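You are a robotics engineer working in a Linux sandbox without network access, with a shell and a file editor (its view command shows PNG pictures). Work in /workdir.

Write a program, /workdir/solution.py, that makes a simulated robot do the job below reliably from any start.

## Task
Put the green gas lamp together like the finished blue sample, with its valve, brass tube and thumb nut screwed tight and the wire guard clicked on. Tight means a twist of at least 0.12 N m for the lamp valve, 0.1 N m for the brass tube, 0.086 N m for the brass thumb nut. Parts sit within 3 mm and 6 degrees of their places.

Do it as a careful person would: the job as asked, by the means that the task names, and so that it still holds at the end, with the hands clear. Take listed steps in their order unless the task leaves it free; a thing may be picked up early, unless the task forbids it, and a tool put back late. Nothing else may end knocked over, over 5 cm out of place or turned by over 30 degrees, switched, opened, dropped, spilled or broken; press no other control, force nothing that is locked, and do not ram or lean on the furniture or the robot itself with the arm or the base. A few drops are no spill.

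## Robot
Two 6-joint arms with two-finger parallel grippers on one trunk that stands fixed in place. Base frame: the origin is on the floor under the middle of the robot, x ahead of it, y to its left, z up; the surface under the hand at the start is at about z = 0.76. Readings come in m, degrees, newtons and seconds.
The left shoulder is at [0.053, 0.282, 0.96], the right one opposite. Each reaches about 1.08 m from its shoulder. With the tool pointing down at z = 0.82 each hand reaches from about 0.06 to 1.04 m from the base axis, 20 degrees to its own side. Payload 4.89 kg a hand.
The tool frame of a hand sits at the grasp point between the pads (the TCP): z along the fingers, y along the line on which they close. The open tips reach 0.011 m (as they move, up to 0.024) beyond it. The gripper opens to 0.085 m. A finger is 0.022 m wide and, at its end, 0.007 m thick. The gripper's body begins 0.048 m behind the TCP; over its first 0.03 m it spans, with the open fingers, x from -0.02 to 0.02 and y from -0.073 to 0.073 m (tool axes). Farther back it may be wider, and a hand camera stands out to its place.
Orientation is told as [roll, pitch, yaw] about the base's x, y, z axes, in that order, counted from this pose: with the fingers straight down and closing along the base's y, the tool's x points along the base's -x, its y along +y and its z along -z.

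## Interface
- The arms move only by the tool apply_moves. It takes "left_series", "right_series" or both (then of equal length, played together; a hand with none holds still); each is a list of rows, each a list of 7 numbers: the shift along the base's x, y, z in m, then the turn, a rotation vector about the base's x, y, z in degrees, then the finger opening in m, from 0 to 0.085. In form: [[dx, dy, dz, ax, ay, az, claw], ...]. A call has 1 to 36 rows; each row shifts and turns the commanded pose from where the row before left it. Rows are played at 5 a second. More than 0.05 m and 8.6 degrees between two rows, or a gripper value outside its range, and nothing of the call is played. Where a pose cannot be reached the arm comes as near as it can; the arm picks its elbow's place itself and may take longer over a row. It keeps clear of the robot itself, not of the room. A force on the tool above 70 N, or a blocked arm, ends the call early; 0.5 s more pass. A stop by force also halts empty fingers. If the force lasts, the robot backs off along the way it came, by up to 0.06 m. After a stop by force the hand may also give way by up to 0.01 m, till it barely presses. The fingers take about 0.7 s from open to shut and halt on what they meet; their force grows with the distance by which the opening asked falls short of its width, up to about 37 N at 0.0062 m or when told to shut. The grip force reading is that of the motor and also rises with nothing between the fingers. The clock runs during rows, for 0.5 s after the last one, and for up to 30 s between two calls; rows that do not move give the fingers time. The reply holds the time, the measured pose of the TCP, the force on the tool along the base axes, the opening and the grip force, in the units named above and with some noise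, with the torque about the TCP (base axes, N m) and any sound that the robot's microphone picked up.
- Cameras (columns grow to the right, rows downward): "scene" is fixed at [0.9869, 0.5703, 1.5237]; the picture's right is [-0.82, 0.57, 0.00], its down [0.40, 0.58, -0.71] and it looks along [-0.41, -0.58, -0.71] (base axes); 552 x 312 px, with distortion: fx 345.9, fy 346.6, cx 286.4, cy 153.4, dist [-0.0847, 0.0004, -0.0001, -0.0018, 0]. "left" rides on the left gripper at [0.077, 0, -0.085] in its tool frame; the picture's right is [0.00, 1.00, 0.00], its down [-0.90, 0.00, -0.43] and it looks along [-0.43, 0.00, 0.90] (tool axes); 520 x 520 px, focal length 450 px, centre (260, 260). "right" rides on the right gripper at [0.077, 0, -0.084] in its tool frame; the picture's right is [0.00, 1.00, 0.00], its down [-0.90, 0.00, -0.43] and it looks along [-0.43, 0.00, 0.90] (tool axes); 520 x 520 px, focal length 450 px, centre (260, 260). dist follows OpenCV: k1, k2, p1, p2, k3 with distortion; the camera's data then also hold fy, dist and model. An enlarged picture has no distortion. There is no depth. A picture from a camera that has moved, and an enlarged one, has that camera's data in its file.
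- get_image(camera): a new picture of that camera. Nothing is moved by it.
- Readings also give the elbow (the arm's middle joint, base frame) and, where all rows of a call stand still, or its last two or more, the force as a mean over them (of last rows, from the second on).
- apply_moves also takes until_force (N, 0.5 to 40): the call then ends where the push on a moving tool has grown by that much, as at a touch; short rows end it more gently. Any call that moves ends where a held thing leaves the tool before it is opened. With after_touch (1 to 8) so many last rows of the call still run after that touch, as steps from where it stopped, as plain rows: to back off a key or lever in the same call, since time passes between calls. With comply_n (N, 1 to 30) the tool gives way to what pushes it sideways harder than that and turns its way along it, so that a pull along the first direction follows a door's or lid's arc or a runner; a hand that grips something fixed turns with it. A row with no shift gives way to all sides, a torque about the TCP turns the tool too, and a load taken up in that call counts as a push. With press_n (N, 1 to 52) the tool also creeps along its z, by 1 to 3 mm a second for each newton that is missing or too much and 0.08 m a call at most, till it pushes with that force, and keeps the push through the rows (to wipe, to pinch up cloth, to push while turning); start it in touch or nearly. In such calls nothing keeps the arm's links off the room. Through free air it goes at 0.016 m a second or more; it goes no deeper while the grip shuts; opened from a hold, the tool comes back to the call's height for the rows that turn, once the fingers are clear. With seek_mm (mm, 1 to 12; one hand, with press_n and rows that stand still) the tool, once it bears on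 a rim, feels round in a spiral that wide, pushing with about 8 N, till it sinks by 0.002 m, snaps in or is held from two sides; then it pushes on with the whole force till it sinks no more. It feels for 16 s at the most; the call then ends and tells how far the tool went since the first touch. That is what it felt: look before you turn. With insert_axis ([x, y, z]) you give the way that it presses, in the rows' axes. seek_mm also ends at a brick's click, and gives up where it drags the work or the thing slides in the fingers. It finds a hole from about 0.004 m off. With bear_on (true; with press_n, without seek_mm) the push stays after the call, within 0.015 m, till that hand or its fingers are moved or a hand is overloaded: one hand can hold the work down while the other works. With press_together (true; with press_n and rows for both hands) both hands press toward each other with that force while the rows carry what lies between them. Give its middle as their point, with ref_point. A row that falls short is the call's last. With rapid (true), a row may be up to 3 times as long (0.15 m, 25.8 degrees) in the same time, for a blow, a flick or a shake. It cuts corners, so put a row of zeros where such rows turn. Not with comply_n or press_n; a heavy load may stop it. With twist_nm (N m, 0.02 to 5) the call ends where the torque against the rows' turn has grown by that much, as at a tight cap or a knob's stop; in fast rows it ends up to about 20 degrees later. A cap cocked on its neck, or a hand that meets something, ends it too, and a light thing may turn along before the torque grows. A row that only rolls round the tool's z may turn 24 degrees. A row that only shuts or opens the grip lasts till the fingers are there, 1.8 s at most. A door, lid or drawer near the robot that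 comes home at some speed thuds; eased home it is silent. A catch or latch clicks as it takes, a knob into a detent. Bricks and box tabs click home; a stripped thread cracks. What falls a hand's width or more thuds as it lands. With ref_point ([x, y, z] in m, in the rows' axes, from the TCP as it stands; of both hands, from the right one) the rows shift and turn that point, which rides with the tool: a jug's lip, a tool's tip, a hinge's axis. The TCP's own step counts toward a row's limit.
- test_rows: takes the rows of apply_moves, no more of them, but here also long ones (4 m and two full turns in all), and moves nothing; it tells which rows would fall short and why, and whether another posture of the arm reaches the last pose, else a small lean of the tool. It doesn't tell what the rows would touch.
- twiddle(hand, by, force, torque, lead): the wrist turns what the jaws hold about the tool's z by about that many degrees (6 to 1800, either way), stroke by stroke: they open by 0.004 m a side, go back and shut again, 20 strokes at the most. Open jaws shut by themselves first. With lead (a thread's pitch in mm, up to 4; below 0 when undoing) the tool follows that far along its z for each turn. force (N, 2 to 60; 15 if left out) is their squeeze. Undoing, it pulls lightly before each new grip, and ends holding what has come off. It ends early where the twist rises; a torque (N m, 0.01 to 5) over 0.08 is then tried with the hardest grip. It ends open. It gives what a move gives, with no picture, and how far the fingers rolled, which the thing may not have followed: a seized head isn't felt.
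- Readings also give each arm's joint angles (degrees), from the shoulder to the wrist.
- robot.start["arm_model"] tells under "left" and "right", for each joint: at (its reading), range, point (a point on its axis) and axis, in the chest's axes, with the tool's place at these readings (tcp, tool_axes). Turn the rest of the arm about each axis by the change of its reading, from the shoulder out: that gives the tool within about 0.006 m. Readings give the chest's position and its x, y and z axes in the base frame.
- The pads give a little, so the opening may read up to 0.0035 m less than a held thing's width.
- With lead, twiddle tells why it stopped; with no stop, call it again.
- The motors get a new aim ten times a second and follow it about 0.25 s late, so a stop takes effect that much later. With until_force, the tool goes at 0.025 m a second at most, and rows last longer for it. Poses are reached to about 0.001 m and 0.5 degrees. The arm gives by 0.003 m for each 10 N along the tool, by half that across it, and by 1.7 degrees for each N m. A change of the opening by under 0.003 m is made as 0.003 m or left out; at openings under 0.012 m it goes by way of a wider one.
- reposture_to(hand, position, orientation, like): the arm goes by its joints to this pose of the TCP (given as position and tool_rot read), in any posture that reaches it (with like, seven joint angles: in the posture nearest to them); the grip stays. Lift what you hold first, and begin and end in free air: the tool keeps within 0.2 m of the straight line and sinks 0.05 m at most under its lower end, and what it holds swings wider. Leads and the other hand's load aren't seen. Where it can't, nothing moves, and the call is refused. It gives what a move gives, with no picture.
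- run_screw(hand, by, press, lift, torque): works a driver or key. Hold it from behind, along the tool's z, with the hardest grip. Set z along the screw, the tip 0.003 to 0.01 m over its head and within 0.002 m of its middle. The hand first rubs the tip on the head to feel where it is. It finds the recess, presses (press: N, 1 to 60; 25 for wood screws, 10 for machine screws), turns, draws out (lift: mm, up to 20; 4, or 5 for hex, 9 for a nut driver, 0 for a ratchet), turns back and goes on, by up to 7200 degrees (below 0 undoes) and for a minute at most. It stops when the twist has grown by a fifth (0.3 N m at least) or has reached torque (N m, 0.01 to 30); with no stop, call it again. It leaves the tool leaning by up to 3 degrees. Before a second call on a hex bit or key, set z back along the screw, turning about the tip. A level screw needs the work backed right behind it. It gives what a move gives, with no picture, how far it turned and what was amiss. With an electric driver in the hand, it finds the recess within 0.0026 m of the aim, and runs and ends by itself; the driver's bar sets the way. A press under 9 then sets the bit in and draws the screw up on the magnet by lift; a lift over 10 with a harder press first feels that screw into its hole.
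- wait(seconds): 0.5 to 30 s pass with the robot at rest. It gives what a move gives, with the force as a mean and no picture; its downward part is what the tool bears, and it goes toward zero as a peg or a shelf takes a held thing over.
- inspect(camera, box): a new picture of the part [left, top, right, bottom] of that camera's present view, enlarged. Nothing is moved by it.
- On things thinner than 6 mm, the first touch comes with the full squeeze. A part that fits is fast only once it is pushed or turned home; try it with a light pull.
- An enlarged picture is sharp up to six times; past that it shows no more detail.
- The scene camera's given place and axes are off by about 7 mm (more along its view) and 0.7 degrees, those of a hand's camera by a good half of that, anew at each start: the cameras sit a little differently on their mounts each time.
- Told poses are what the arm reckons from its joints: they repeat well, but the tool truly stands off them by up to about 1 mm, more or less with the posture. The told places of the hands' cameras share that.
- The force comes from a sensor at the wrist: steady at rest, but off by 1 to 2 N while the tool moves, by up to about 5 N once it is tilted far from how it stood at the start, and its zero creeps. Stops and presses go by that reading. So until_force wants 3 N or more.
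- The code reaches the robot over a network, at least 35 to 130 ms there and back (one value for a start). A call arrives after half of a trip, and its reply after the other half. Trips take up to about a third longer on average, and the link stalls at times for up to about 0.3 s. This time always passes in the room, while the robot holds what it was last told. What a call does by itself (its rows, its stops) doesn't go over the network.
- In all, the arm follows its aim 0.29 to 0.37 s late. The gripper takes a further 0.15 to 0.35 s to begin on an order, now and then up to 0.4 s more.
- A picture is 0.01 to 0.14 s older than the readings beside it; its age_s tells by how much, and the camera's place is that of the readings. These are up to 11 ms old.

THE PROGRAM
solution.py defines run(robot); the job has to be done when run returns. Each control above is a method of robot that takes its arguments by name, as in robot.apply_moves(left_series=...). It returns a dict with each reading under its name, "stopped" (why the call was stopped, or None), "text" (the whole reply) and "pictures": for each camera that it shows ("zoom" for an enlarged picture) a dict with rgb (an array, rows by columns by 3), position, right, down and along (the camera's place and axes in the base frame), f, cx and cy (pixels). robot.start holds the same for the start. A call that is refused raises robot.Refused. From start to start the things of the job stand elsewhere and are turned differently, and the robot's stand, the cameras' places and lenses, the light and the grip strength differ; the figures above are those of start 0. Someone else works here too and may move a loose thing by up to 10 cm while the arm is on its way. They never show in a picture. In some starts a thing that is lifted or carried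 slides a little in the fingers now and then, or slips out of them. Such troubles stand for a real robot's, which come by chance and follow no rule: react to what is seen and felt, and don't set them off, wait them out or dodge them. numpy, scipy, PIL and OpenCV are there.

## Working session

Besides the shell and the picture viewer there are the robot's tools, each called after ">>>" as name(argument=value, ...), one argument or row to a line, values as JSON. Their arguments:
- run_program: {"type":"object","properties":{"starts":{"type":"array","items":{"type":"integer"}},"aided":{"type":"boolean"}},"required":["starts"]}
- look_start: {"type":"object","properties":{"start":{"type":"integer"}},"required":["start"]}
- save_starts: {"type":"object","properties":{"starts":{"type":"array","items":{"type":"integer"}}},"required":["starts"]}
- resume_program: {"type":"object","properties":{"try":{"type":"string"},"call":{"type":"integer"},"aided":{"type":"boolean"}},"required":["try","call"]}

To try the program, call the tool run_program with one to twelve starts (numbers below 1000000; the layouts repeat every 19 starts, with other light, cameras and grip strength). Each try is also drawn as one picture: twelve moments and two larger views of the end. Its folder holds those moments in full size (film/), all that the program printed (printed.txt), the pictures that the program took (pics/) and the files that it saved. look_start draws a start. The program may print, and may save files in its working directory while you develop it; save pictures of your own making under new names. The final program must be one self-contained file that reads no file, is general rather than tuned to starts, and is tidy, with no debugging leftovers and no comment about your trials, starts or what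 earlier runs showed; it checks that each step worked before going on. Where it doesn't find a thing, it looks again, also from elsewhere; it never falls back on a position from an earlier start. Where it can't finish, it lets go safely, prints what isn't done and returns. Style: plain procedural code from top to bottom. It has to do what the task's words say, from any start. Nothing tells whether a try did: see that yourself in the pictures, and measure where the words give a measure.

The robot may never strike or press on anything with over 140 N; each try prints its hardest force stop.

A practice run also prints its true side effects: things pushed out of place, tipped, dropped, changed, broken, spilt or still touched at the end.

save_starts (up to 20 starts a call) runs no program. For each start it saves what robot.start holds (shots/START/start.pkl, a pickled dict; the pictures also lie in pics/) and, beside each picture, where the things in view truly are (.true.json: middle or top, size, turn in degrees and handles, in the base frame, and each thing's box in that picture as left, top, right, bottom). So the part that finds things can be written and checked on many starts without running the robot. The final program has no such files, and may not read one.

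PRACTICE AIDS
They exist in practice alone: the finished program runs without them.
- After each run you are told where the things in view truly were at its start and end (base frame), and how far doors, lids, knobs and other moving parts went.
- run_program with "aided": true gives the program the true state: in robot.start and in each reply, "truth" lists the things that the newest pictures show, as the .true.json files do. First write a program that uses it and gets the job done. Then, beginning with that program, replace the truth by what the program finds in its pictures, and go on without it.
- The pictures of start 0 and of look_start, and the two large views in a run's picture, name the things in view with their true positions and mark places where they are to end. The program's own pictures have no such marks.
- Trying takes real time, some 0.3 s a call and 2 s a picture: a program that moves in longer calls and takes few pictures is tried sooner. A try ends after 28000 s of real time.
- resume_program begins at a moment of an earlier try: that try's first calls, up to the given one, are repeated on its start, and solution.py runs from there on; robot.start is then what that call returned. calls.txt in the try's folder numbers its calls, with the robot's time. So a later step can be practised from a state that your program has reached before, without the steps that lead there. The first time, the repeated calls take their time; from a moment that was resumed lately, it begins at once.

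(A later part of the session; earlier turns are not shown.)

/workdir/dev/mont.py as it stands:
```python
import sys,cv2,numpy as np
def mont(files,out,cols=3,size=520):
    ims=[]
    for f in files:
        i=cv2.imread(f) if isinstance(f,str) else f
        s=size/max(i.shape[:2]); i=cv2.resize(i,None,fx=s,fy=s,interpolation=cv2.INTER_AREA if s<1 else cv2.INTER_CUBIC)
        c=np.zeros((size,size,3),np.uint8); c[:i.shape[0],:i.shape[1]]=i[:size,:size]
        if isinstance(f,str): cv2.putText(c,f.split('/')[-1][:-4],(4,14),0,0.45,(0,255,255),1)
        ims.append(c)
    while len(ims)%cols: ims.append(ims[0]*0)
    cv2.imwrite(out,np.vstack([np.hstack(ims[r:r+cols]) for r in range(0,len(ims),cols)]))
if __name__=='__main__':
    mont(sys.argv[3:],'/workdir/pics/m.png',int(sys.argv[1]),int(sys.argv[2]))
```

>>> run_program(
  starts=[57,58,59,60,61,62,63,64,65,66,67,68],
  aided=true,
)

```text
start 57: the program ran to its end; ended at 408 s after 133 calls; force stops 0; side effects: wj guard is still touched; picture: runs/038_start57/film.png
truly, at the start (base frame, m): green gas cartridge middle [0.842, 0.012, 0.811], turned 178.0 degrees; glass holder middle [0.653, 0.234, 0.767], turned -90.0 degrees; clay burner middle [0.632, -0.292, 0.77], turned -97.0 degrees; gas mantle middle [0.704, -0.155, 0.776], turned -31.0 degrees; lamp glass middle [0.764, 0.315, 0.799], turned -119.0 degrees; green lamp hood middle [0.665, -0.021, 0.771], turned -115.0 degrees; lamp valve middle [0.748, -0.246, 0.774], turned -83.0 degrees; brass tube middle [0.679, -0.218, 0.768], turned 172.0 degrees; wire guard middle [0.677, 0.117, 0.786], turned 82.0 degrees; brass thumb nut middle [0.751, -0.129, 0.766], turned 2.0 degrees; finished blue gas lamp middle [0.86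, -0.19, 0.887], turned -90.0 degrees
truly, at the end (base frame, m): green gas cartridge middle [0.842, 0.012, 0.811], turned 178.0 degrees; glass holder middle [0.653, 0.234, 0.767], turned -90.0 degrees; clay burner middle [0.632, -0.292, 0.77], turned -97.0 degrees; gas mantle middle [0.704, -0.155, 0.776], turned -31.0 degrees; lamp glass middle [0.764, 0.315, 0.799], turned -119.0 degrees; green lamp hood middle [0.665, -0.021, 0.771], turned -115.0 degrees; lamp valve middle [0.748, -0.246, 0.774], turned -83.0 degrees; brass tube middle [0.679, -0.218, 0.768], turned 172.0 degrees; wire guard middle [0.846, 0.205, 0.821], turned -168.0 degrees; brass thumb nut middle [0.751, -0.129, 0.766], turned 2.0 degrees; dial middle [0.92, 0.42, 0.808], turned to 0.0 degrees (shut 0.0, open 355.0); kitchen timer middle [0.92, 0.42, 0.777], turned -110.0 degrees; butter dish lid middle [1.06, 0.27, 0.804], turned 100.0 degrees; marmalade jar middle [1.03, 0.05, 0.822], turned -90.0 degrees; butter dish middle [1.06, 0.27, 0.768], turned 100.0 degrees; salt shaker middle [1.04, -0.07, 0.804], turned 90.0 degrees
truly, parts that move: dial turns from 0 (shut) to 355 (open) degrees: 0 at the start, 0 to 0 on the way, 0 at the end
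Setback: the guard didn't touch the table.
Setback: the guard didn't touch the table.
Setback: the guard didn't touch the table.
Setback: the guard didn't touch the table.
Setback: the guard didn't touch the table.
Setback: the guard didn't touch the table.
Giving up: too many setbacks.
The hands aren't put away: the guard didn't touch the table.
Not done: valve, holder, tube, burner, mantle, glass, guard, hood, nut.

start 58: the program ran to its end; ended at 1416 s after 548 calls; force stops 0; side effects: none; picture: runs/038_start58/film.png
truly, at the start (base frame, m): green gas cartridge middle [0.927, -0.041, 0.811], turned 11.0 degrees; glass holder middle [0.95, 0.222, 0.767], turned 66.0 degrees; clay burner middle [0.742, -0.208, 0.77], turned 72.0 degrees; gas mantle middle [0.737, -0.055, 0.776], turned -141.0 degrees; lamp glass middle [0.77, 0.211, 0.799], turned -23.0 degrees; green lamp hood middle [0.774, 0.088, 0.771], turned -176.0 degrees; lamp valve middle [0.78, -0.283, 0.774], turned 59.0 degrees; brass tube middle [0.715, 0.007, 0.768], turned 132.0 degrees; wire guard middle [0.746, 0.327, 0.786], turned 138.0 degrees; brass thumb nut middle [0.655, 0.021, 0.766], turned -6.0 degrees
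truly, at the end (base frame, m): green gas cartridge middle [0.728, -0.035, 0.811], turned 12.0 degrees; glass holder middle [0.731, -0.05, 0.898], turned 62.0 degrees; gas mantle middle [0.732, -0.051, 0.946], turned -154.0 degrees; lamp glass middle [0.731, -0.051, 0.932], turned 69.0 degrees; green lamp hood middle [0.73, -0.051, 0.991], turned -102.0 degrees; lamp valve middle [0.727, -0.055, 0.878], turned -39.0 degrees; brass tube middle [0.731, -0.05, 0.911], turned -35.0 degrees; wire guard middle [0.731, -0.05, 0.95], turned 116.0 degrees; brass thumb nut middle [0.731, -0.05, 1.008], turned -24.0 degrees
truly, parts that move: dial turns from 0 (shut) to 355 (open) degrees: 0 at the start, 0 to 0 on the way, 0 at the end; table candle drawer slides from 0 (shut) to 160 (open) mm: 0 at the start, 0 to 0 on the way, 0 at the end
Setback: the right camera's pictures of the nut don't agree.
The lamp is put together.

start 59: the program ran to its end; ended at 1296 s after 502 calls; force stops 0; side effects: none; picture: runs/038_start59/film.png
truly, at the start (base frame, m): green gas cartridge middle [0.87, -0.021, 0.811], turned -98.0 degrees; glass holder middle [0.708, 0.082, 0.767], turned 38.0 degrees; clay burner middle [0.773, -0.367, 0.77], turned -55.0 degrees; gas mantle middle [0.944, -0.142, 0.776], turned 34.0 degrees; lamp glass middle [0.688, 0.224, 0.799], turned 80.0 degrees; green lamp hood middle [0.867, 0.151, 0.771], turned -69.0 degrees; lamp valve middle [0.739, -0.07, 0.774], turned -27.0 degrees; brass tube middle [0.73, -0.296, 0.768], turned -161.0 degrees; wire guard middle [0.848, 0.302, 0.786], turned 63.0 degrees; brass thumb nut middle [0.675, -0.108, 0.766], turned 170.0 degrees
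truly, at the end (base frame, m): green gas cartridge middle [0.773, -0.001, 0.811], turned -98.0 degrees; glass holder middle [0.759, 0.001, 0.898], turned 93.0 degrees; gas mantle middle [0.759, 0.002, 0.946], turned -23.0 degrees; lamp glass middle [0.76, 0.001, 0.932], turned 137.0 degrees; green lamp hood middle [0.759, 0.001, 0.991], turned 4.0 degrees; lamp valve middle [0.753, -0.002, 0.878], turned -61.0 degrees; brass tube middle [0.759, 0.001, 0.911], turned -3.0 degrees; wire guard middle [0.759, 0.001, 0.95], turned 148.0 degrees; brass thumb nut middle [0.759, 0.001, 1.008], turned 126.0 degrees
truly, parts that move: dial turns from 0 (shut) to 355 (open) degrees: 0 at the start, 0 to 0 on the way, 0 at the end
Setback: the guard has slipped out of the fingers.
The lamp is put together.

start 60: the program ran to its end; ended at 1133 s after 447 calls; force stops 0; side effects: none; picture: runs/038_start60/film.png
truly, at the start (base frame, m): green gas cartridge middle [0.792, -0.06, 0.811], turned 159.0 degrees; glass holder middle [0.67, 0.163, 0.767], turned -29.0 degrees; clay burner middle [0.755, -0.237, 0.77], turned 39.0 degrees; gas mantle middle [0.637, -0.162, 0.776], turned 150.0 degrees; lamp glass middle [0.765, 0.173, 0.799], turned 0.0 degrees; green lamp hood middle [0.895, 0.137, 0.771], turned -110.0 degrees; lamp valve middle [0.694, -0.397, 0.774], turned -97.0 degrees; brass tube middle [0.661, -0.262, 0.768], turned 119.0 degrees; wire guard middle [0.755, 0.291, 0.786], turned -119.0 degrees; brass thumb nut middle [0.624, -0.084, 0.766], turned 153.0 degrees; finished blue gas lamp middle [0.86, -0.29, 0.887], turned -90.0 degrees; dial middle [0.92, 0.32, 0.808], turned to 0.0 degrees (shut 0.0, open 355.0)
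truly, at the end (base frame, m): green gas cartridge middle [0.743, -0.034, 0.811], turned 158.0 degrees; glass holder middle [0.748, -0.021, 0.898], turned 10.0 degrees; lamp glass middle [0.749, -0.021, 0.932], turned 69.0 degrees; green lamp hood middle [0.748, -0.021, 0.991], turned -42.0 degrees; wire guard middle [0.748, -0.021, 0.95], turned 114.0 degrees; brass thumb nut middle [0.748, -0.021, 1.008], turned 106.0 degrees
truly, parts that move: dial turns from 0 (shut) to 355 (open) degrees: 0 at the start, 0 to 0 on the way, 0 at the end
The lamp is put together.

start 61: the program ran to its end; ended at 1217 s after 457 calls; force stops 0; side effects: none; picture: runs/038_start61/film.png
truly, at the start (base frame, m): green gas cartridge middle [0.848, -0.075, 0.811], turned 101.0 degrees; glass holder middle [0.659, 0.084, 0.767], turned 94.0 degrees; clay burner middle [0.693, -0.16, 0.77], turned 87.0 degrees; gas mantle middle [0.74, -0.314, 0.776], turned -141.0 degrees; lamp glass middle [0.702, 0.268, 0.799], turned 66.0 degrees; green lamp hood middle [0.814, 0.12, 0.771], turned -19.0 degrees; lamp valve middle [0.691, -0.248, 0.774], turned 45.0 degrees; brass tube middle [0.679, -0.332, 0.768], turned -101.0 degrees; wire guard middle [0.816, 0.257, 0.786], turned -38.0 degrees; brass thumb nut middle [0.676, -0.408, 0.766], turned -43.0 degrees; finished blue gas lamp middle [0.86, -0.29, 0.887], turned -90.0 degrees; dial middle [0.92, 0.32, 0.808], turned to 0.0 degrees (shut 0.0, open 355.0)
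truly, at the end (base frame, m): green gas cartridge middle [0.735, -0.022, 0.811], turned 98.0 degrees; glass holder middle [0.75, -0.02, 0.898], turned 136.0 degrees; gas mantle middle [0.75, -0.021, 0.946], turned -121.0 degrees; lamp glass middle [0.75, -0.02, 0.932], turned 126.0 degrees; green lamp hood middle [0.75, -0.02, 0.991], turned 56.0 degrees; lamp valve middle [0.747, -0.026, 0.878], turned -28.0 degrees; wire guard middle [0.75, -0.02, 0.95], turned 149.0 degrees; brass thumb nut middle [0.75, -0.02, 1.008], turned -55.0 degrees
truly, parts that move: dial turns from 0 (shut) to 355 (open) degrees: 0 at the start, 0 to 0 on the way, 0 at the end
The lamp is put together.

start 62: the program ran to its end; ended at 1468 s after 530 calls; force stops 0; side effects: none; picture: runs/038_start62/film.png
truly, at the start (base frame, m): green gas cartridge middle [0.755, -0.02, 0.811], turned -90.0 degrees; glass holder middle [0.647, 0.115, 0.767], turned -92.0 degrees; clay burner middle [0.628, -0.325, 0.77], turned 167.0 degrees; gas mantle middle [0.627, -0.092, 0.776], turned 33.0 degrees; lamp glass middle [0.719, 0.254, 0.799], turned 81.0 degrees; green lamp hood middle [0.75, 0.149, 0.771], turned 1.0 degrees; lamp valve middle [0.631, 0.023, 0.774], turned 64.0 degrees; brass tube middle [0.757, -0.164, 0.768], turned 51.0 degrees; wire guard middle [0.873, 0.192, 0.786], turned 67.0 degrees; brass thumb nut middle [0.718, -0.24, 0.766], turned -71.0 degrees
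truly, at the end (base frame, m): green gas cartridge middle [0.755, -0.022, 0.811], turned -91.0 degrees; glass holder middle [0.74, -0.021, 0.898], turned -176.0 degrees; gas mantle middle [0.74, -0.022, 0.946], turned 38.0 degrees; lamp glass middle [0.741, -0.022, 0.932], turned 131.0 degrees; green lamp hood middle [0.74, -0.021, 0.991], turned 72.0 degrees; lamp valve middle [0.738, -0.015, 0.878], turned -166.0 degrees; wire guard middle [0.74, -0.021, 0.95], turned 119.0 degrees; brass thumb nut middle [0.74, -0.021, 1.008], turned -107.0 degrees
truly, parts that move: dial turns from 0 (shut) to 355 (open) degrees: 0 at the start, 0 to 0 on the way, 0 at the end
Setback: the valve hasn't stayed where it was put.
Setback: the valve has slipped out of the fingers.
Setback: the nut isn't between the fingers.
The lamp is put together.

start 63: the program ran to its end; ended at 1230 s after 479 calls; force stops 0; side effects: none; picture: runs/038_start63/film.png
truly, at the start (base frame, m): green gas cartridge middle [0.868, -0.043, 0.811], turned -18.0 degrees; glass holder middle [0.689, 0.109, 0.767], turned 41.0 degrees; clay burner middle [0.806, -0.249, 0.77], turned 43.0 degrees; gas mantle middle [0.679, -0.04, 0.776], turned 135.0 degrees; lamp glass middle [0.676, 0.235, 0.799], turned 170.0 degrees; green lamp hood middle [0.914, 0.131, 0.771], turned -174.0 degrees; lamp valve middle [0.773, -0.187, 0.774], turned -63.0 degrees; brass tube middle [0.871, -0.187, 0.768], turned -48.0 degrees; wire guard middle [0.781, 0.266, 0.786], turned 138.0 degrees; brass thumb nut middle [0.7, -0.138, 0.766], turned 179.0 degrees
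truly, at the end (base frame, m): green gas cartridge middle [0.755, -0.007, 0.811], turned -18.0 degrees; glass holder middle [0.75, -0.021, 0.898], turned 84.0 degrees; clay burner middle [0.751, -0.021, 0.93], turned 79.0 degrees; gas mantle middle [0.75, -0.021, 0.946], turned 125.0 degrees; lamp glass middle [0.75, -0.021, 0.932], turned -130.0 degrees; green lamp hood middle [0.75, -0.021, 0.991], turned -99.0 degrees; lamp valve middle [0.747, -0.027, 0.878], turned -33.0 degrees; brass tube middle [0.75, -0.021, 0.911], turned -60.0 degrees; wire guard middle [0.75, -0.021, 0.95], turned -121.0 degrees; brass thumb nut middle [0.75, -0.021, 1.008], turned 135.0 degrees
truly, parts that move: dial turns from 0 (shut) to 355 (open) degrees: 0 at the start, 0 to 0 on the way, 0 at the end
The lamp is put together.

start 64: the program ran to its end; ended at 1287 s after 486 calls; force stops 0; side effects: none; picture: runs/038_start64/film.png
truly, at the start (base frame, m): green gas cartridge middle [0.835, -0.058, 0.811], turned -108.0 degrees; glass holder middle [0.676, 0.138, 0.767], turned -83.0 degrees; clay burner middle [0.752, -0.278, 0.77], turned 150.0 degrees; gas mantle middle [0.627, -0.355, 0.776], turned -125.0 degrees; lamp glass middle [0.665, 0.274, 0.799], turned 54.0 degrees; green lamp hood middle [0.831, 0.124, 0.771], turned 89.0 degrees; lamp valve middle [0.654, 0.03, 0.774], turned 64.0 degrees; brass tube middle [0.668, -0.079, 0.768], turned -5.0 degrees; wire guard middle [0.778, 0.273, 0.786], turned -118.0 degrees; brass thumb nut middle [0.647, -0.13, 0.766], turned -69.0 degrees; finished blue gas lamp middle [0.86, -0.29, 0.887], turned -90.0 degrees; pepper mill middle [1.02, -0.25, 0.85], turned 90.0 degrees; salt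 shaker middle [1.04, -0.17, 0.804], turned 90.0 degrees
truly, at the end (base frame, m): green gas cartridge middle [0.762, 0.004, 0.811], turned -120.0 degrees; glass holder middle [0.749, 0.012, 0.898], turned -93.0 degrees; gas mantle middle [0.749, 0.012, 0.946], turned -166.0 degrees; lamp glass middle [0.749, 0.012, 0.932], turned 100.0 degrees; green lamp hood middle [0.749, 0.011, 0.991], turned 151.0 degrees; lamp valve middle [0.753, 0.016, 0.878], turned 139.0 degrees; brass tube middle [0.749, 0.011, 0.911], turned -100.0 degrees; wire guard middle [0.749, 0.012, 0.95], turned -124.0 degrees; brass thumb nut middle [0.749, 0.012, 1.008], turned -101.0 degrees
truly, parts that move: dial turns from 0 (shut) to 355 (open) degrees: 0 at the start, 0 to 0 on the way, 0 at the end
Setback: the tube hasn't stayed where it was put.
The lamp is put together.

start 65: the program ran to its end; ended at 2296 s after 987 calls; force stops 0; side effects: none; picture: runs/038_start65/film.png
truly, at the start (base frame, m): green gas cartridge middle [0.81, -0.06, 0.811], turned 46.0 degrees; glass holder middle [0.698, 0.185, 0.767], turned 85.0 degrees; clay burner middle [0.65, -0.137, 0.77], turned -29.0 degrees; gas mantle middle [0.81, -0.22, 0.776], turned 69.0 degrees; lamp glass middle [0.819, 0.098, 0.799], turned 156.0 degrees; green lamp hood middle [0.957, 0.124, 0.771], turned 165.0 degrees; lamp valve middle [0.749, -0.238, 0.774], turned -47.0 degrees; brass tube middle [0.758, -0.329, 0.768], turned -78.0 degrees; wire guard middle [0.787, 0.219, 0.786], turned 88.0 degrees; brass thumb nut middle [0.712, -0.363, 0.766], turned 28.0 degrees; finished blue gas lamp middle [0.91, -0.34, 0.887], turned -90.0 degrees; dial middle [0.97, 0.27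, 0.808], turned to 0.0 degrees (shut 0.0, open 355.0); kitchen timer middle [0.97, 0.27, 0.777], turned -110.0 degrees
truly, at the end (base frame, m): green gas cartridge middle [0.739, -0.009, 0.811], turned 45.0 degrees; glass holder middle [0.75, -0.019, 0.898], turned 130.0 degrees; clay burner middle [0.75, -0.02, 0.93], turned -24.0 degrees; gas mantle middle [0.933, -0.25, 0.77], turned -177.0 degrees; lamp glass middle [0.819, 0.098, 0.799], turned 156.0 degrees; green lamp hood middle [0.957, 0.124, 0.771], turned 165.0 degrees; brass tube middle [0.75, -0.02, 0.911], turned -17.0 degrees; wire guard middle [0.787, 0.219, 0.786], turned 88.0 degrees; brass thumb nut middle [0.81, -0.184, 0.766], turned -13.0 degrees
truly, parts that move: dial turns from 0 (shut) to 355 (open) degrees: 0 at the start, 0 to 0 on the way, 0 at the end
Setback: the valve has slipped out of the fingers.
Setback: the tube isn't between the fingers.
Setback: the mantle doesn't come to stand where a hand can take it.
Setback: the nut has slipped out of the fingers.
Setback: the mantle doesn't come to stand where a hand can take it.
Setback: the mantle doesn't come to stand where a hand can take it.
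Setback: the nut has slipped out of the fingers.
Setback: the mantle doesn't come to stand where a hand can take it.
Giving up: too many setbacks.
Not done: mantle, glass, guard, hood, nut.

start 66: the program ran to its end; ended at 1228 s after 473 calls; force stops 0; side effects: none; picture: runs/038_start66/film.png
truly, at the start (base frame, m): green gas cartridge middle [0.868, 0.035, 0.811], turned 175.0 degrees; glass holder middle [0.782, 0.327, 0.767], turned -62.0 degrees; clay burner middle [0.864, -0.116, 0.77], turned 103.0 degrees; gas mantle middle [0.644, -0.178, 0.776], turned -162.0 degrees; lamp glass middle [0.68, 0.278, 0.799], turned 16.0 degrees; green lamp hood middle [0.847, 0.212, 0.771], turned -73.0 degrees; lamp valve middle [0.715, -0.258, 0.774], turned 136.0 degrees; brass tube middle [0.739, -0.156, 0.768], turned -117.0 degrees; wire guard middle [0.701, -0.052, 0.786], turned -134.0 degrees; brass thumb nut middle [0.686, -0.331, 0.766], turned -178.0 degrees
truly, at the end (base frame, m): green gas cartridge middle [0.758, -0.013, 0.811], turned 171.0 degrees; glass holder middle [0.761, 0.002, 0.898], turned -41.0 degrees; clay burner middle [0.761, 0.002, 0.93], turned 81.0 degrees; gas mantle middle [0.759, -0.007, 0.949], turned 168.0 degrees; lamp glass middle [0.762, 0.001, 0.932], turned 73.0 degrees; green lamp hood middle [0.76, 0.001, 0.991], turned -13.0 degrees; lamp valve middle [0.765, 0.007, 0.878], turned 142.0 degrees; brass tube middle [0.761, 0.002, 0.911], turned -110.0 degrees; wire guard middle [0.761, 0.002, 0.95], turned 102.0 degrees; brass thumb nut middle [0.761, 0.002, 1.008], turned 165.0 degrees
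truly, parts that move: dial turns from 0 (shut) to 355 (open) degrees: 0 at the start, 0 to 0 on the way, 0 at the end
The lamp is put together.

start 67: the program ran to its end; ended at 1319 s after 512 calls; force stops 0; side effects: none; picture: runs/038_start67/film.png
truly, at the start (base frame, m): green gas cartridge middle [0.785, -0.061, 0.811], turned 89.0 degrees; glass holder middle [0.611, 0.279, 0.767], turned 51.0 degrees; clay burner middle [0.694, -0.315, 0.77], turned -66.0 degrees; gas mantle middle [0.685, -0.197, 0.776], turned 121.0 degrees; lamp glass middle [0.827, 0.143, 0.799], turned -86.0 degrees; green lamp hood middle [0.799, 0.25, 0.771], turned 24.0 degrees; lamp valve middle [0.625, -0.065, 0.774], turned -142.0 degrees; brass tube middle [0.791, -0.177, 0.768], turned 89.0 degrees; wire guard middle [0.661, 0.109, 0.786], turned -104.0 degrees; brass thumb nut middle [0.719, -0.245, 0.766], turned 3.0 degrees; dial middle [0.92, 0.32, 0.808], turned to 0.0 degrees (shut 0.0, open 355.0); kitchen timer middle [0.92, 0.32, 0.777], turned -110.0 degrees; finished blue gas lamp middle [0.86, -0.29, 0.887], turned -90.0 degrees
truly, at the end (base frame, m): green gas cartridge middle [0.743, -0.01, 0.811], turned 37.0 degrees; glass holder middle [0.753, -0.022, 0.898], turned 43.0 degrees; clay burner middle [0.752, -0.022, 0.93], turned -36.0 degrees; gas mantle middle [0.753, -0.022, 0.946], turned 140.0 degrees; lamp glass middle [0.752, -0.022, 0.932], turned -11.0 degrees; green lamp hood middle [0.753, -0.023, 0.991], turned 83.0 degrees; lamp valve middle [0.746, -0.023, 0.878], turned -73.0 degrees; brass tube middle [0.752, -0.022, 0.911], turned -37.0 degrees; wire guard middle [0.753, -0.022, 0.95], turned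 105.0 degrees; brass thumb nut middle [0.753, -0.022, 1.008], turned -15.0 degrees
truly, parts that move: dial turns from 0 (shut) to 355 (open) degrees: 0 at the start, 0 to 0 on the way, 0 at the end
Setback: the right camera's pictures of the burner don't agree.
The lamp is put together.

start 68: the program ran to its end; ended at 1334 s after 480 calls; force stops 0; side effects: none; picture: runs/038_start68/film.png
truly, at the start (base frame, m): green gas cartridge middle [0.728, 0.03, 0.811], turned -1.0 degrees; glass holder middle [0.893, -0.027, 0.767], turned -27.0 degrees; clay burner middle [0.694, -0.226, 0.77], turned -53.0 degrees; gas mantle middle [0.741, -0.225, 0.776], turned 84.0 degrees; lamp glass middle [0.701, 0.309, 0.799], turned -167.0 degrees; green lamp hood middle [0.877, 0.137, 0.771], turned 40.0 degrees; lamp valve middle [0.776, -0.308, 0.774], turned 46.0 degrees; brass tube middle [0.694, -0.109, 0.768], turned -164.0 degrees; wire guard middle [0.833, 0.307, 0.786], turned -91.0 degrees; brass thumb nut middle [0.789, -0.215, 0.766], turned -135.0 degrees; dial middle [0.97, 0.37, 0.808], turned to 0.0 degrees (shut 0.0, open 355.0); kitchen timer middle [0.97, 0.37, 0.777], turned -110.0 degrees
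truly, at the end (base frame, m): green gas cartridge middle [0.74, 0.005, 0.811], turned -127.0 degrees; glass holder middle [0.727, 0.015, 0.898], turned -47.0 degrees; lamp glass middle [0.728, 0.014, 0.932], turned -142.0 degrees; green lamp hood middle [0.727, 0.014, 0.991], turned 91.0 degrees; wire guard middle [0.727, 0.015, 0.95], turned -135.0 degrees; brass thumb nut middle [0.727, 0.015, 1.008], turned -165.0 degrees
truly, parts that move: dial turns from 0 (shut) to 355 (open) degrees: 0 at the start, 0 to 0 on the way, 0 at the end
The lamp is put together.
```

```bash
cd /workdir; cat dev/lg.py; grep -h FINAL runs/038_start*/log.txt | cut -c1-330; grep -n "guard" runs/038_start57/log.txt | cut -c1-300 | head -20
```

```text
"""lg.py RUNDIR [from-call [to-call]] : compact log"""
import sys,re
d=sys.argv[1]; a=int(sys.argv[2]) if len(sys.argv)>2 else 0; b=int(sys.argv[3]) if len(sys.argv)>3 else 1e9
tw=[]
for l in open(d+'/log.txt'):
    m=re.match(r'\[ *(\d+) +([\d.]+)\] +(.*)',l.rstrip())
    if not m or not a<=int(m[1])<=b: continue
    t=re.sub(r'; the commanded.*','',m[3]); t=re.sub(r'\s+',' ',t).replace('[ ','[').replace(' ]',']').replace('apply_moves','mv').replace("'",'')
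    if 'press_n: 5}' in t and 'heard' not in t: tw.append(re.search(r'T \[.*, (.*?)\]',t)[1]); continue
    if tw: print('      twists',' '.join(tw)); tw=[]
    if 'TOUCH' in t: t=re.sub(r' T \[.*?\]| stopped in.*','',t)
    print(m[1],t[:330 if 'twiddle' in t else 210])
[133  408.3] FINAL holder [0 0 0] t0 | burner [ -21 -526    3] t0 | mantle [  51 -389    9] t0 | glass [111  81  32] t0 | hood [  12 -255    4] t0 | valve [  95 -480    7] t90 | tube [  26 -452    1] t90 | guard [193 -29  54] t69 | nut [  98 -363   -1] t0
[548 1416.3] FINAL holder [0 0 0] t0 | burner [ 0  0 32] t0 | mantle [ 1 -1 48] t0 | glass [ 0 -1 34] t0 | hood [-1 -1 93] t0 | valve [ -4  -5 -20] t0 | tube [ 0  0 13] t0 | guard [ 0  0 52] t0 | nut [  0   0 110] t0
[502 1295.9] FINAL holder [0 0 0] t0 | burner(old) [ 0  0 32] t0 | mantle [ 0  1 48] t0 | glass [ 1  0 34] t0 | hood [ 0  0 93] t0 | valve [ -6  -3 -20] t0 | tube [ 0  0 13] t0 | guard [ 0  0 52] t0 | nut [  0   0 110] t0
[447 1132.9] FINAL holder [0 0 0] t0 | burner [ 1  1 32] t0 | mantle [ 1  1 48] t0 | glass [ 1  0 34] t0 | hood [ 0  0 93] t0 | valve [ -2  -5 -20] t0 | tube [ 1  1 13] t0 | guard [ 0  0 52] t0 | nut [  0   0 110] t0
[457 1217.2] FINAL holder [0 0 0] t0 | burner [ 0 -1 32] t0 | mantle [ 0 -1 48] t0 | glass [ 0  0 34] t0 | hood [ 0  0 93] t0 | valve [ -3  -6 -20] t0 | tube [ 0  0 13] t0 | guard [ 0  0 52] t0 | nut [  0   0 110] t0
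[530 1468.2] FINAL holder [0 0 0] t0 | burner(old) [ 0 -1 32] t0 | mantle [ 0 -1 48] t0 | glass [ 1 -1 34] t0 | hood [ 0  0 93] t0 | valve [ -2   6 -20] t0 | tube(old) [ 0  0 13] t0 | guard [ 0  0 52] t0 | nut [  0   0 110] t0
[479 1229.8] FINAL holder [0 0 0] t0 | burner [ 1  0 32] t0 | mantle [ 0  0 48] t0 | glass [ 0  0 34] t0 | hood [ 0  0 93] t0 | valve [ -3  -6 -20] t0 | tube [ 0  0 13] t0 | guard [ 0  0 52] t0 | nut [  0   0 110] t0
[486 1287.0] FINAL holder [0 0 0] t0 | burner [ 0  0 32] t0 | mantle [ 0  0 48] t0 | glass [ 0  0 34] t0 | hood [ 0 -1 93] t0 | valve [  4   4 -20] t0 | tube [ 0 -1 13] t0 | guard [ 0  0 52] t0 | nut [  0   0 110] t0
[987 2295.4] FINAL holder [0 0 0] t0 | burner [ 0 -1 32] t0 | mantle [ 183 -231 -128] t86 | glass [ 69 117 -99] t0 | hood [ 207  143 -127] t0 | valve [  0  -7 -20] t0 | tube [ 0 -1 13] t0 | guard [  37  238 -112] t97 | nut [  60 -165 -132] t0
[473 1227.8] FINAL holder [0 0 0] t0 | burner [ 0  0 32] t0 | mantle [-2 -9 51] t35 | glass [ 1 -1 34] t0 | hood [-1 -1 93] t0 | valve [  4   5 -20] t0 | tube [ 0  0 13] t0 | guard [ 0  0 52] t0 | nut [  0   0 110] t0
[512 1319.4] FINAL holder [0 0 0] t0 | burner [-1  0 32] t0 | mantle [ 0  0 48] t0 | glass [-1  0 34] t0 | hood [ 0 -1 93] t0 | valve [ -7  -1 -20] t0 | tube [-1  0 13] t0 | guard [ 0  0 52] t0 | nut [  0   0 110] t0
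[480 1334.0] FINAL holder [0 0 0] t0 | burner [ 1 -1 32] t0 | mantle [ 1 -1 48] t0 | glass [ 1 -1 34] t0 | hood [ 0 -1 93] t0 | valve [ -1   6 -20] t0 | tube [ 1 -1 13] t0 | guard [ 0  0 52] t0 | nut [  0   0 110] t0
2:[ 10   23.1]   table [ 0.59   1.155 -0.64   0.495] sample [ 841 -189] | cartridge [844  29] | hood [661 -18] err 5 | valve [ 744 -238] L err 9 | holder [653 230] err 4 | mantle [ 699 -153] err 5 | nut [ 752 -133] err 4 | tube [ 676 -215] L err 4 | guard [677 111] L err 6 | burner [ 626 -290] err 6
40:[ 88  240.2]   table [ 0.59   1.155 -0.645  0.495] sample [ 844 -189] | cartridge [841  26] | hood [664 -21] err 1 | valve [ 749 -240] L err 6 | holder [653 233] err 1 | mantle [ 703 -155] err 1 | nut [ 750 -129] err 1 | tube [ 680 -218] L err 1 | guard [676 114] L err 3 | burner [ 631 -292] err 
42:[ 88  240.2]   choose_spot -> [0.75 0.02 0.76] from [0.8409 0.0265 0.76  ] blocking ['guard', 'hood']
43:[ 88  240.2]   pick left guard [0.668 0.06  0.794] tilt 98 head 82 lean 38
44:[ 93  287.0]    o021 measure guard  [0.6683 0.061  0.7937] d [-0.2  1.   0.1] [ 0. -0.  0.] m 0.79 0.66 0.62 0.49 cpu 1.2 true [0.677, 0.117, 0.786] tilt 97
46:[ 96  294.1]    o022 shows_at guard True [0.6683 0.0604 0.7935] d [ 0.  -0.5  0.4] [ 0. -0.  0.] m 0.82 0.82 0.61 0.47 cpu 0.5 true [0.677, 0.117, 0.786] tilt 97
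49:[100  304.9]   o023 check_hold guard False m [0.22 0.33 0.33 0.32 0.33] moved [0. 0. 0.] rot [0. 0. 0.] held [88.3  0.  62.4] fit [0.8113 0.2047 0.7809] true [0.846, 0.206, 0.87] tilt 70
51:[102  315.9] PRINT Setback: the guard didn't touch the table.
54:[105  320.1]   o024 check_hold guard False m [0.25 0.33 0.33 0.31 0.3 ] moved [0. 0. 0.] rot [0. 0. 0.] held [88.3  0.  62.4] fit [0.8084 0.2053 0.7806] true [0.845, 0.206, 0.87] tilt 70
56:[107  331.2] PRINT Setback: the guard didn't touch the table.
59:[110  335.3]   o025 check_hold guard False m [0.22 0.33 0.33 0.32 0.33] moved [0. 0. 0.] rot [0. 0. 0.] held [88.3  0.  62.4] fit [0.8565 0.1739 0.7706] true [0.891, 0.177, 0.87] tilt 70
61:[112  346.2] PRINT Setback: the guard didn't touch the table.
64:[115  350.9]   o026 check_hold guard False m [0.31 0.29 0.29 0.29 0.31] moved [0. 0. 0.] rot [0. 0. 0.] held [88.3  0.  62.4] fit [0.8102 0.205  0.7954] true [0.841, 0.188, 0.869] tilt 70
66:[117  362.0] PRINT Setback: the guard didn't touch the table.
69:[120  366.1]   o027 check_hold guard False m [0.3  0.36 0.31 0.31 0.35] moved [0. 0. 0.] rot [0. 0. 0.] held [88.3  0.  62.4] fit [0.8078 0.2044 0.7673] true [0.841, 0.188, 0.87] tilt 69
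71:[122  377.3] PRINT Setback: the guard didn't touch the table.
74:[125  381.4]   o028 check_hold guard False m [0.31 0.28 0.31 0.27 0.29] moved [0. 0. 0.] rot [0. 0. 0.] held [88.3  0.  62.4] fit [0.8101 0.2048 0.7953] true [0.841, 0.189, 0.869] tilt 69
76:[127  392.4] PRINT Setback: the guard didn't touch the table.
80:[130  397.1]   o029 check_hold guard False m [0.25 0.3  0.25 0.29 0.26] moved [0. 0. 0.] rot [0. 0. 0.] held [88.3  0.  62.4] fit [0.811  0.2052 0.7808] true [0.845, 0.205, 0.869] tilt 69
82:[132  408.3] PRINT The hands aren't put away: the guard didn't touch the table.
```

```bash
cd /workdir && python3 dev/lg.py runs/038_start57 88 103; python3 dev/mont.py 3 520 runs/038_start57/o021* runs/038_start57/o022* runs/038_start57/o023*; echo; awk '/STEP 19/,/STEP 22/' runs/038_start66/log.txt > /tmp/x.txt; head -1 /tmp/x.txt; tail -1 /tmp/x.txt
```

```text
88 table [0.59 1.155 -0.645 0.495] sample [844 -189] | cartridge [841 26] | hood [664 -21] err 1 | valve [749 -240] L err 6 | holder [653 233] err 1 | mantle [703 -155] err 1 | nut [750 -129] err 1 | tube [680 -21
88 STEP 5 bring_cartridge () real 476
88 choose_spot -> [0.75 0.02 0.76] from [0.8409 0.0265 0.76] blocking [guard, hood]
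88 pick left guard [0.668 0.06 0.794] tilt 98 head 82 lean 38
93 o021 measure guard [0.6683 0.061 0.7937] d [-0.2 1. 0.1] [0. -0. 0.] m 0.79 0.66 0.62 0.49 cpu 1.2 true [0.677, 0.117, 0.786] tilt 97
95 feel False left [0.14 -0.23 -0.29]
96 o022 shows_at guard True [0.6683 0.0604 0.7935] d [0. -0.5 0.4] [0. -0. 0.] m 0.82 0.82 0.61 0.47 cpu 0.5 true [0.677, 0.117, 0.786] tilt 97
98 pick -> True w 17.7
98 set_down [0.81 0.205 0.76] tilt 0 head 0
100 o023 check_hold guard False m [0.22 0.33 0.33 0.32 0.33] moved [0. 0. 0.] rot [0. 0. 0.] held [88.3 0. 62.4] fit [0.8113 0.2047 0.7809] true [0.846, 0.206, 0.87] tilt 70
102 feel False left [0.48 -0.27 -0.54]
102 PRINT Setback: the guard didnt touch the table.
102 empty_hands
103 set_down [0.81 0.205 0.76] tilt 0 head 0

[318  839.0] STEP 19 mount ('mantle',) real 1116
[383  987.0] STEP 22 mount ('hood',) real 1279
```

View /workdir/pics/m.png

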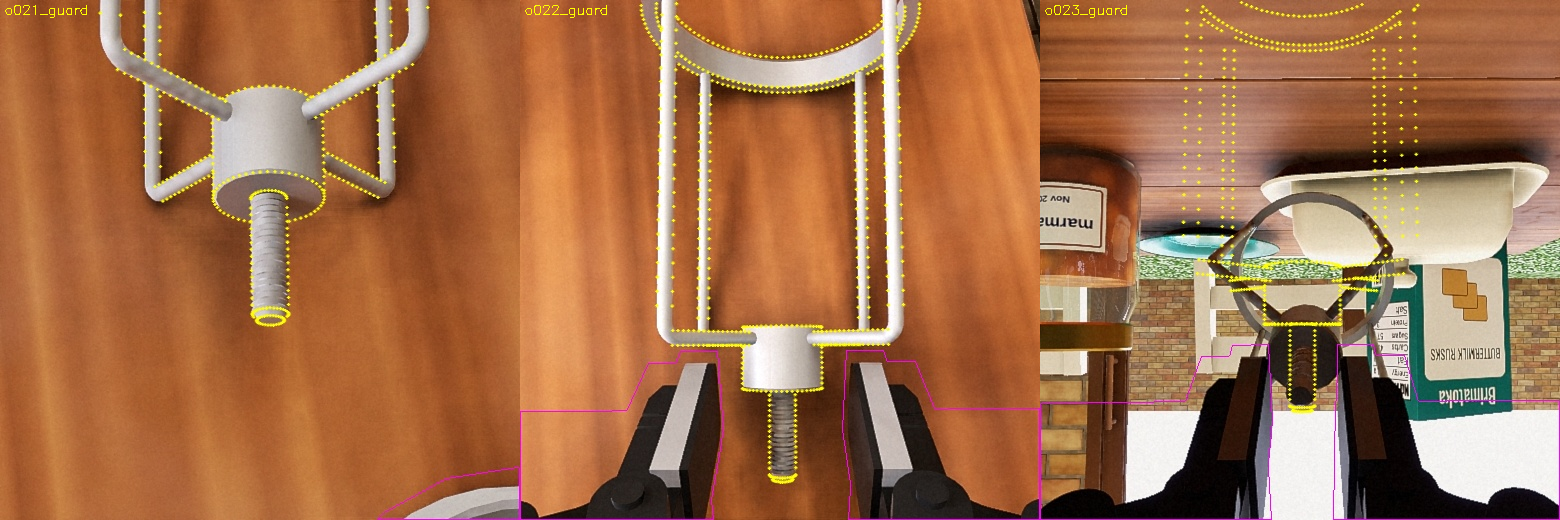

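```bash
cd /workdir && python3 dev/lg.py runs/038_start66 318 383 | cut -c1-250
```

```text
318 o068 shows_at burner True [0.761 0.0017 0.9191] d [1.6 1.6 0.1] [0. 0. -0.] m 0.18 0.95 0.38 0.54 cpu 0.3 true [0.761, 0.002, 0.93] tilt 0
318 STEP 19 mount (mantle,) real 1116
318 put_on mantle
318 pick right mantle [0.644 -0.178 0.76] tilt 0 head 0 lean 0
321 o069 measure mantle [0.6445 -0.1778 0.7599] d [0. 0.2 -0.1] [-0. 0. 0.] m 0.63 0.09 0.11 cpu 0.1 true [0.644, -0.178, 0.776] tilt 0
323 feel False left [0.32 -0.41 0.32]
324 o070 shows_at mantle True [0.6448 -0.1776 0.76] d [0.1 0.1 -0.] [0. -1. -0.] m 0.75 0.74 0.39 0.63 cpu 0.1 true [0.644, -0.178, 0.776] tilt 0
326 pick -> True w 20.4
328 o071 measure burner [0.7607 0.0019 0.9192] d [1.4 1.7 0.2] [0. 0. -0.] m 0.95 0.12 0.13 cpu 0.2 true [0.761, 0.002, 0.93] tilt 0
329 o072 check_hold mantle True m [0.59 0.62 0.64 0.61 0.63] moved [-0.6 0.1 0.7] rot [-0.1 -0.5 -0.] held [-0.4 0.1 30.3] fit [0.7941 -0.0423 0.9537] true [0.794, -0.042, 0.971] tilt 0
331 mv r {until_force: 4} [0.7604, 0.0018, 0.9598] yaw -49.7 F [0.6, 0.0, 1.2] w 0.0204
331 feel True left [0.02 -0.33 7.86]
334 o073 shows_at mantle True [0.7601 0.0025 0.931] d [-0.7 0.6 1.5] [-0. -0. -0.] m 0.61 0.61 0.61 0.61 cpu 0.3 true [0.76, 0.002, 0.946] tilt 0
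334 STEP 20 mount (glass,) real 1151
334 put_on glass
334 pick left glass [0.68 0.278 0.76] tilt 0 head 0 lean 0
339 o074 measure glass [0.6803 0.2784 0.7597] d [-0.1 0.3 -0.3] [-0. -0. 0.] m 0.76 0.09 0.11 cpu 0.1 true [0.68, 0.278, 0.799] tilt 0
341 feel False left [-0.3 -0.19 0.28]
342 o075 shows_at glass True [0.6801 0.2783 0.7597] d [-0.2 -0.1 -0.4] [-0. 0. -0.] m 0.66 0.66 0.19 0.18 cpu 0.1 true [0.68, 0.278, 0.799] tilt 0
344 pick -> True w 49.6
346 o076 measure holder [0.7606 0.0022 0.8897] d [-0.1 0.3 -0.3] [-0. -0. 0.] m 0.84 0.26 0.24 cpu 0.4 true [0.761, 0.002, 0.898] tilt 0
347 o077 check_hold glass True m [0.88 0.89 0.89 0.89 0.64] moved [0.2 0.4 0.3] rot [0. 0. 0.] held [-0.1 0.4 65.5] fit [0.7879 0.05 0.9778] true [0.788, 0.05, 1.017] tilt 1
350 mv l {until_force: 4} [0.762, 0.0019, 0.9583] yaw 60.0 F [0.5, -0.3, 1.3] w 0.0496
350 feel True left [1.07 -0.05 7.93]
353 o078 shows_at glass True [0.762 0.0018 0.8931] d [1.3 -0.3 0.1] [-0. 0. 0.] m 0.28 0.75 0.29 0.30 cpu 0.3 true [0.762, 0.002, 0.932] tilt 0
353 STEP 21 mount (guard,) real 1200
353 put_on guard
353 pick left guard [0.66 0.16 0.76] tilt 0 head -150 lean 0
356 o079 measure guard [0.6566 0.1584 0.7606] d [-3.4 -1.6 0.6] [-0. 0. 0.] m 0.80 0.56 0.58 0.48 cpu 1.3 true [0.656, 0.158, 0.817] tilt 0
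358 feel False left [-0.18 0.01 -0.34]
359 o080 shows_at boss True [0.6568 0.1582 0.7599] d [-0.3 0.2 -0.1] [-0. -0. -0.] m 0.79 0.83 0.55 0.68 cpu 0.2
361 pick -> True w 18.0
363 o081 measure holder [0.7606 0.0023 0.8901] d [-0. 0.1 0.1] [-0. 0. 0.] m 0.83 0.31 0.17 cpu 0.4 true [0.761, 0.002, 0.898] tilt 0
364 o082 check_hold guard True m [0.8 0.79 0.79 0.56 0.56] moved [0.1 -0.5 -0.2] rot [0.1 -0.3 -0.1] held [0. -0.5 109.9] fit [0.7884 0.0492 0.9857] true [0.788, 0.049, 1.043] tilt 0
367 mv l {until_force: 4} [0.7601, 0.0024, 1.0049] yaw 59.8 F [0.5, -0.2, 0.5] w 0.018
367 feel True left [-0.09 -0.15 8.51]
370 o083 shows_at boss True [0.7606 0.0024 0.8955] d [-0.3 -0.6 0.8] [0. -0. 0.] m 0.77 0.76 0.76 0.58 cpu 0.3
372 o084 measure boss [0.7605 0.0022 0.8947] d [-0.1 -0.1 0.1] [-0. -0. 0.] m 0.76 0.34 0.24 cpu 0.3
374 feel False left [-0.3 -0. -0.34]
376 mv l {press_n: 12} [0.7604, 0.0021, 1.0044] yaw 39.8 F [-0.3, 0.5, 13.4] T [0.08, 0.17, -0.01] w 0.018
377 mv l {press_n: 22} [0.7612, 0.0017, 1.0043] yaw 39.8 F [-0.9, 0.8, 21.1] T [0.07, 0.12, 0.0] w 0.018
378 mv l {press_n: 32} [0.7606, 0.0018, 1.0024] yaw 39.9 F [-1.4, 1.6, 29.0] T [0.04, 0.16, 0.02] w 0.018 heard: snap
379 mv l {press_n: 1} [0.7608, 0.0017, 1.0024] yaw 39.9 F [-0.3, 0.5, -0.2] T [-0.08, -0.07, 0.02] w 0.018
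380 mv l {press_n: 1} [0.7608, 0.0017, 1.0024] yaw 39.9 F [0.1, 0.6, 2.4] T [-0.11, 0.01, 0.01] w 0.018
383 o085 shows_at boss True [0.7606 0.0021 0.8938] d [-0.2 -0.3 0.8] [0. -0. 0.] m 0.74 0.73 0.55 0.58 cpu 0.3
383 STEP 22 mount (hood,) real 1279
383 put_on hood
383 pick left hood [0.848 0.212 0.76] tilt 0 head -0 lean 0
```

```bash
cd /workdir && python3 dev/mont.py 4 400 runs/038_start66/o073* runs/038_start66/o076* runs/038_start66/o078* runs/038_start66/o081* runs/038_start66/o083* runs/038_start66/o084* runs/038_start66/o085* runs/038_start66/o09[0-2]*; ls runs/038_start66/ | tail -50 | tr '\n' ' '
```

```text
o085_boss.jpg o086_hood.jpg o087_hood.jpg o088_boss.jpg o089_hood.jpg o090_hood.jpg o091_nut.jpg o092_nut.jpg o093_stud.jpg o094_nut.jpg o095_nut.jpg o096_nut.jpg o097_nut.jpg pics printed.txt s1_0.jpg s1_1.jpg s1_2.jpg s1_3.jpg s2_0.jpg s2_1.jpg s2_2.jpg s2_3.jpg solution.py state01.pkl state02.pkl state03.pkl state04.pkl state05.pkl state06.pkl state07.pkl state08.pkl state09.pkl state10.pkl state11.pkl state12.pkl state13.pkl state14.pkl state1472.pkl state15.pkl state16.pkl state17.pkl state18.pkl state19.pkl state20.pkl state21.pkl state22.pkl state23.pkl survey1.pkl survey2.pkl 
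```

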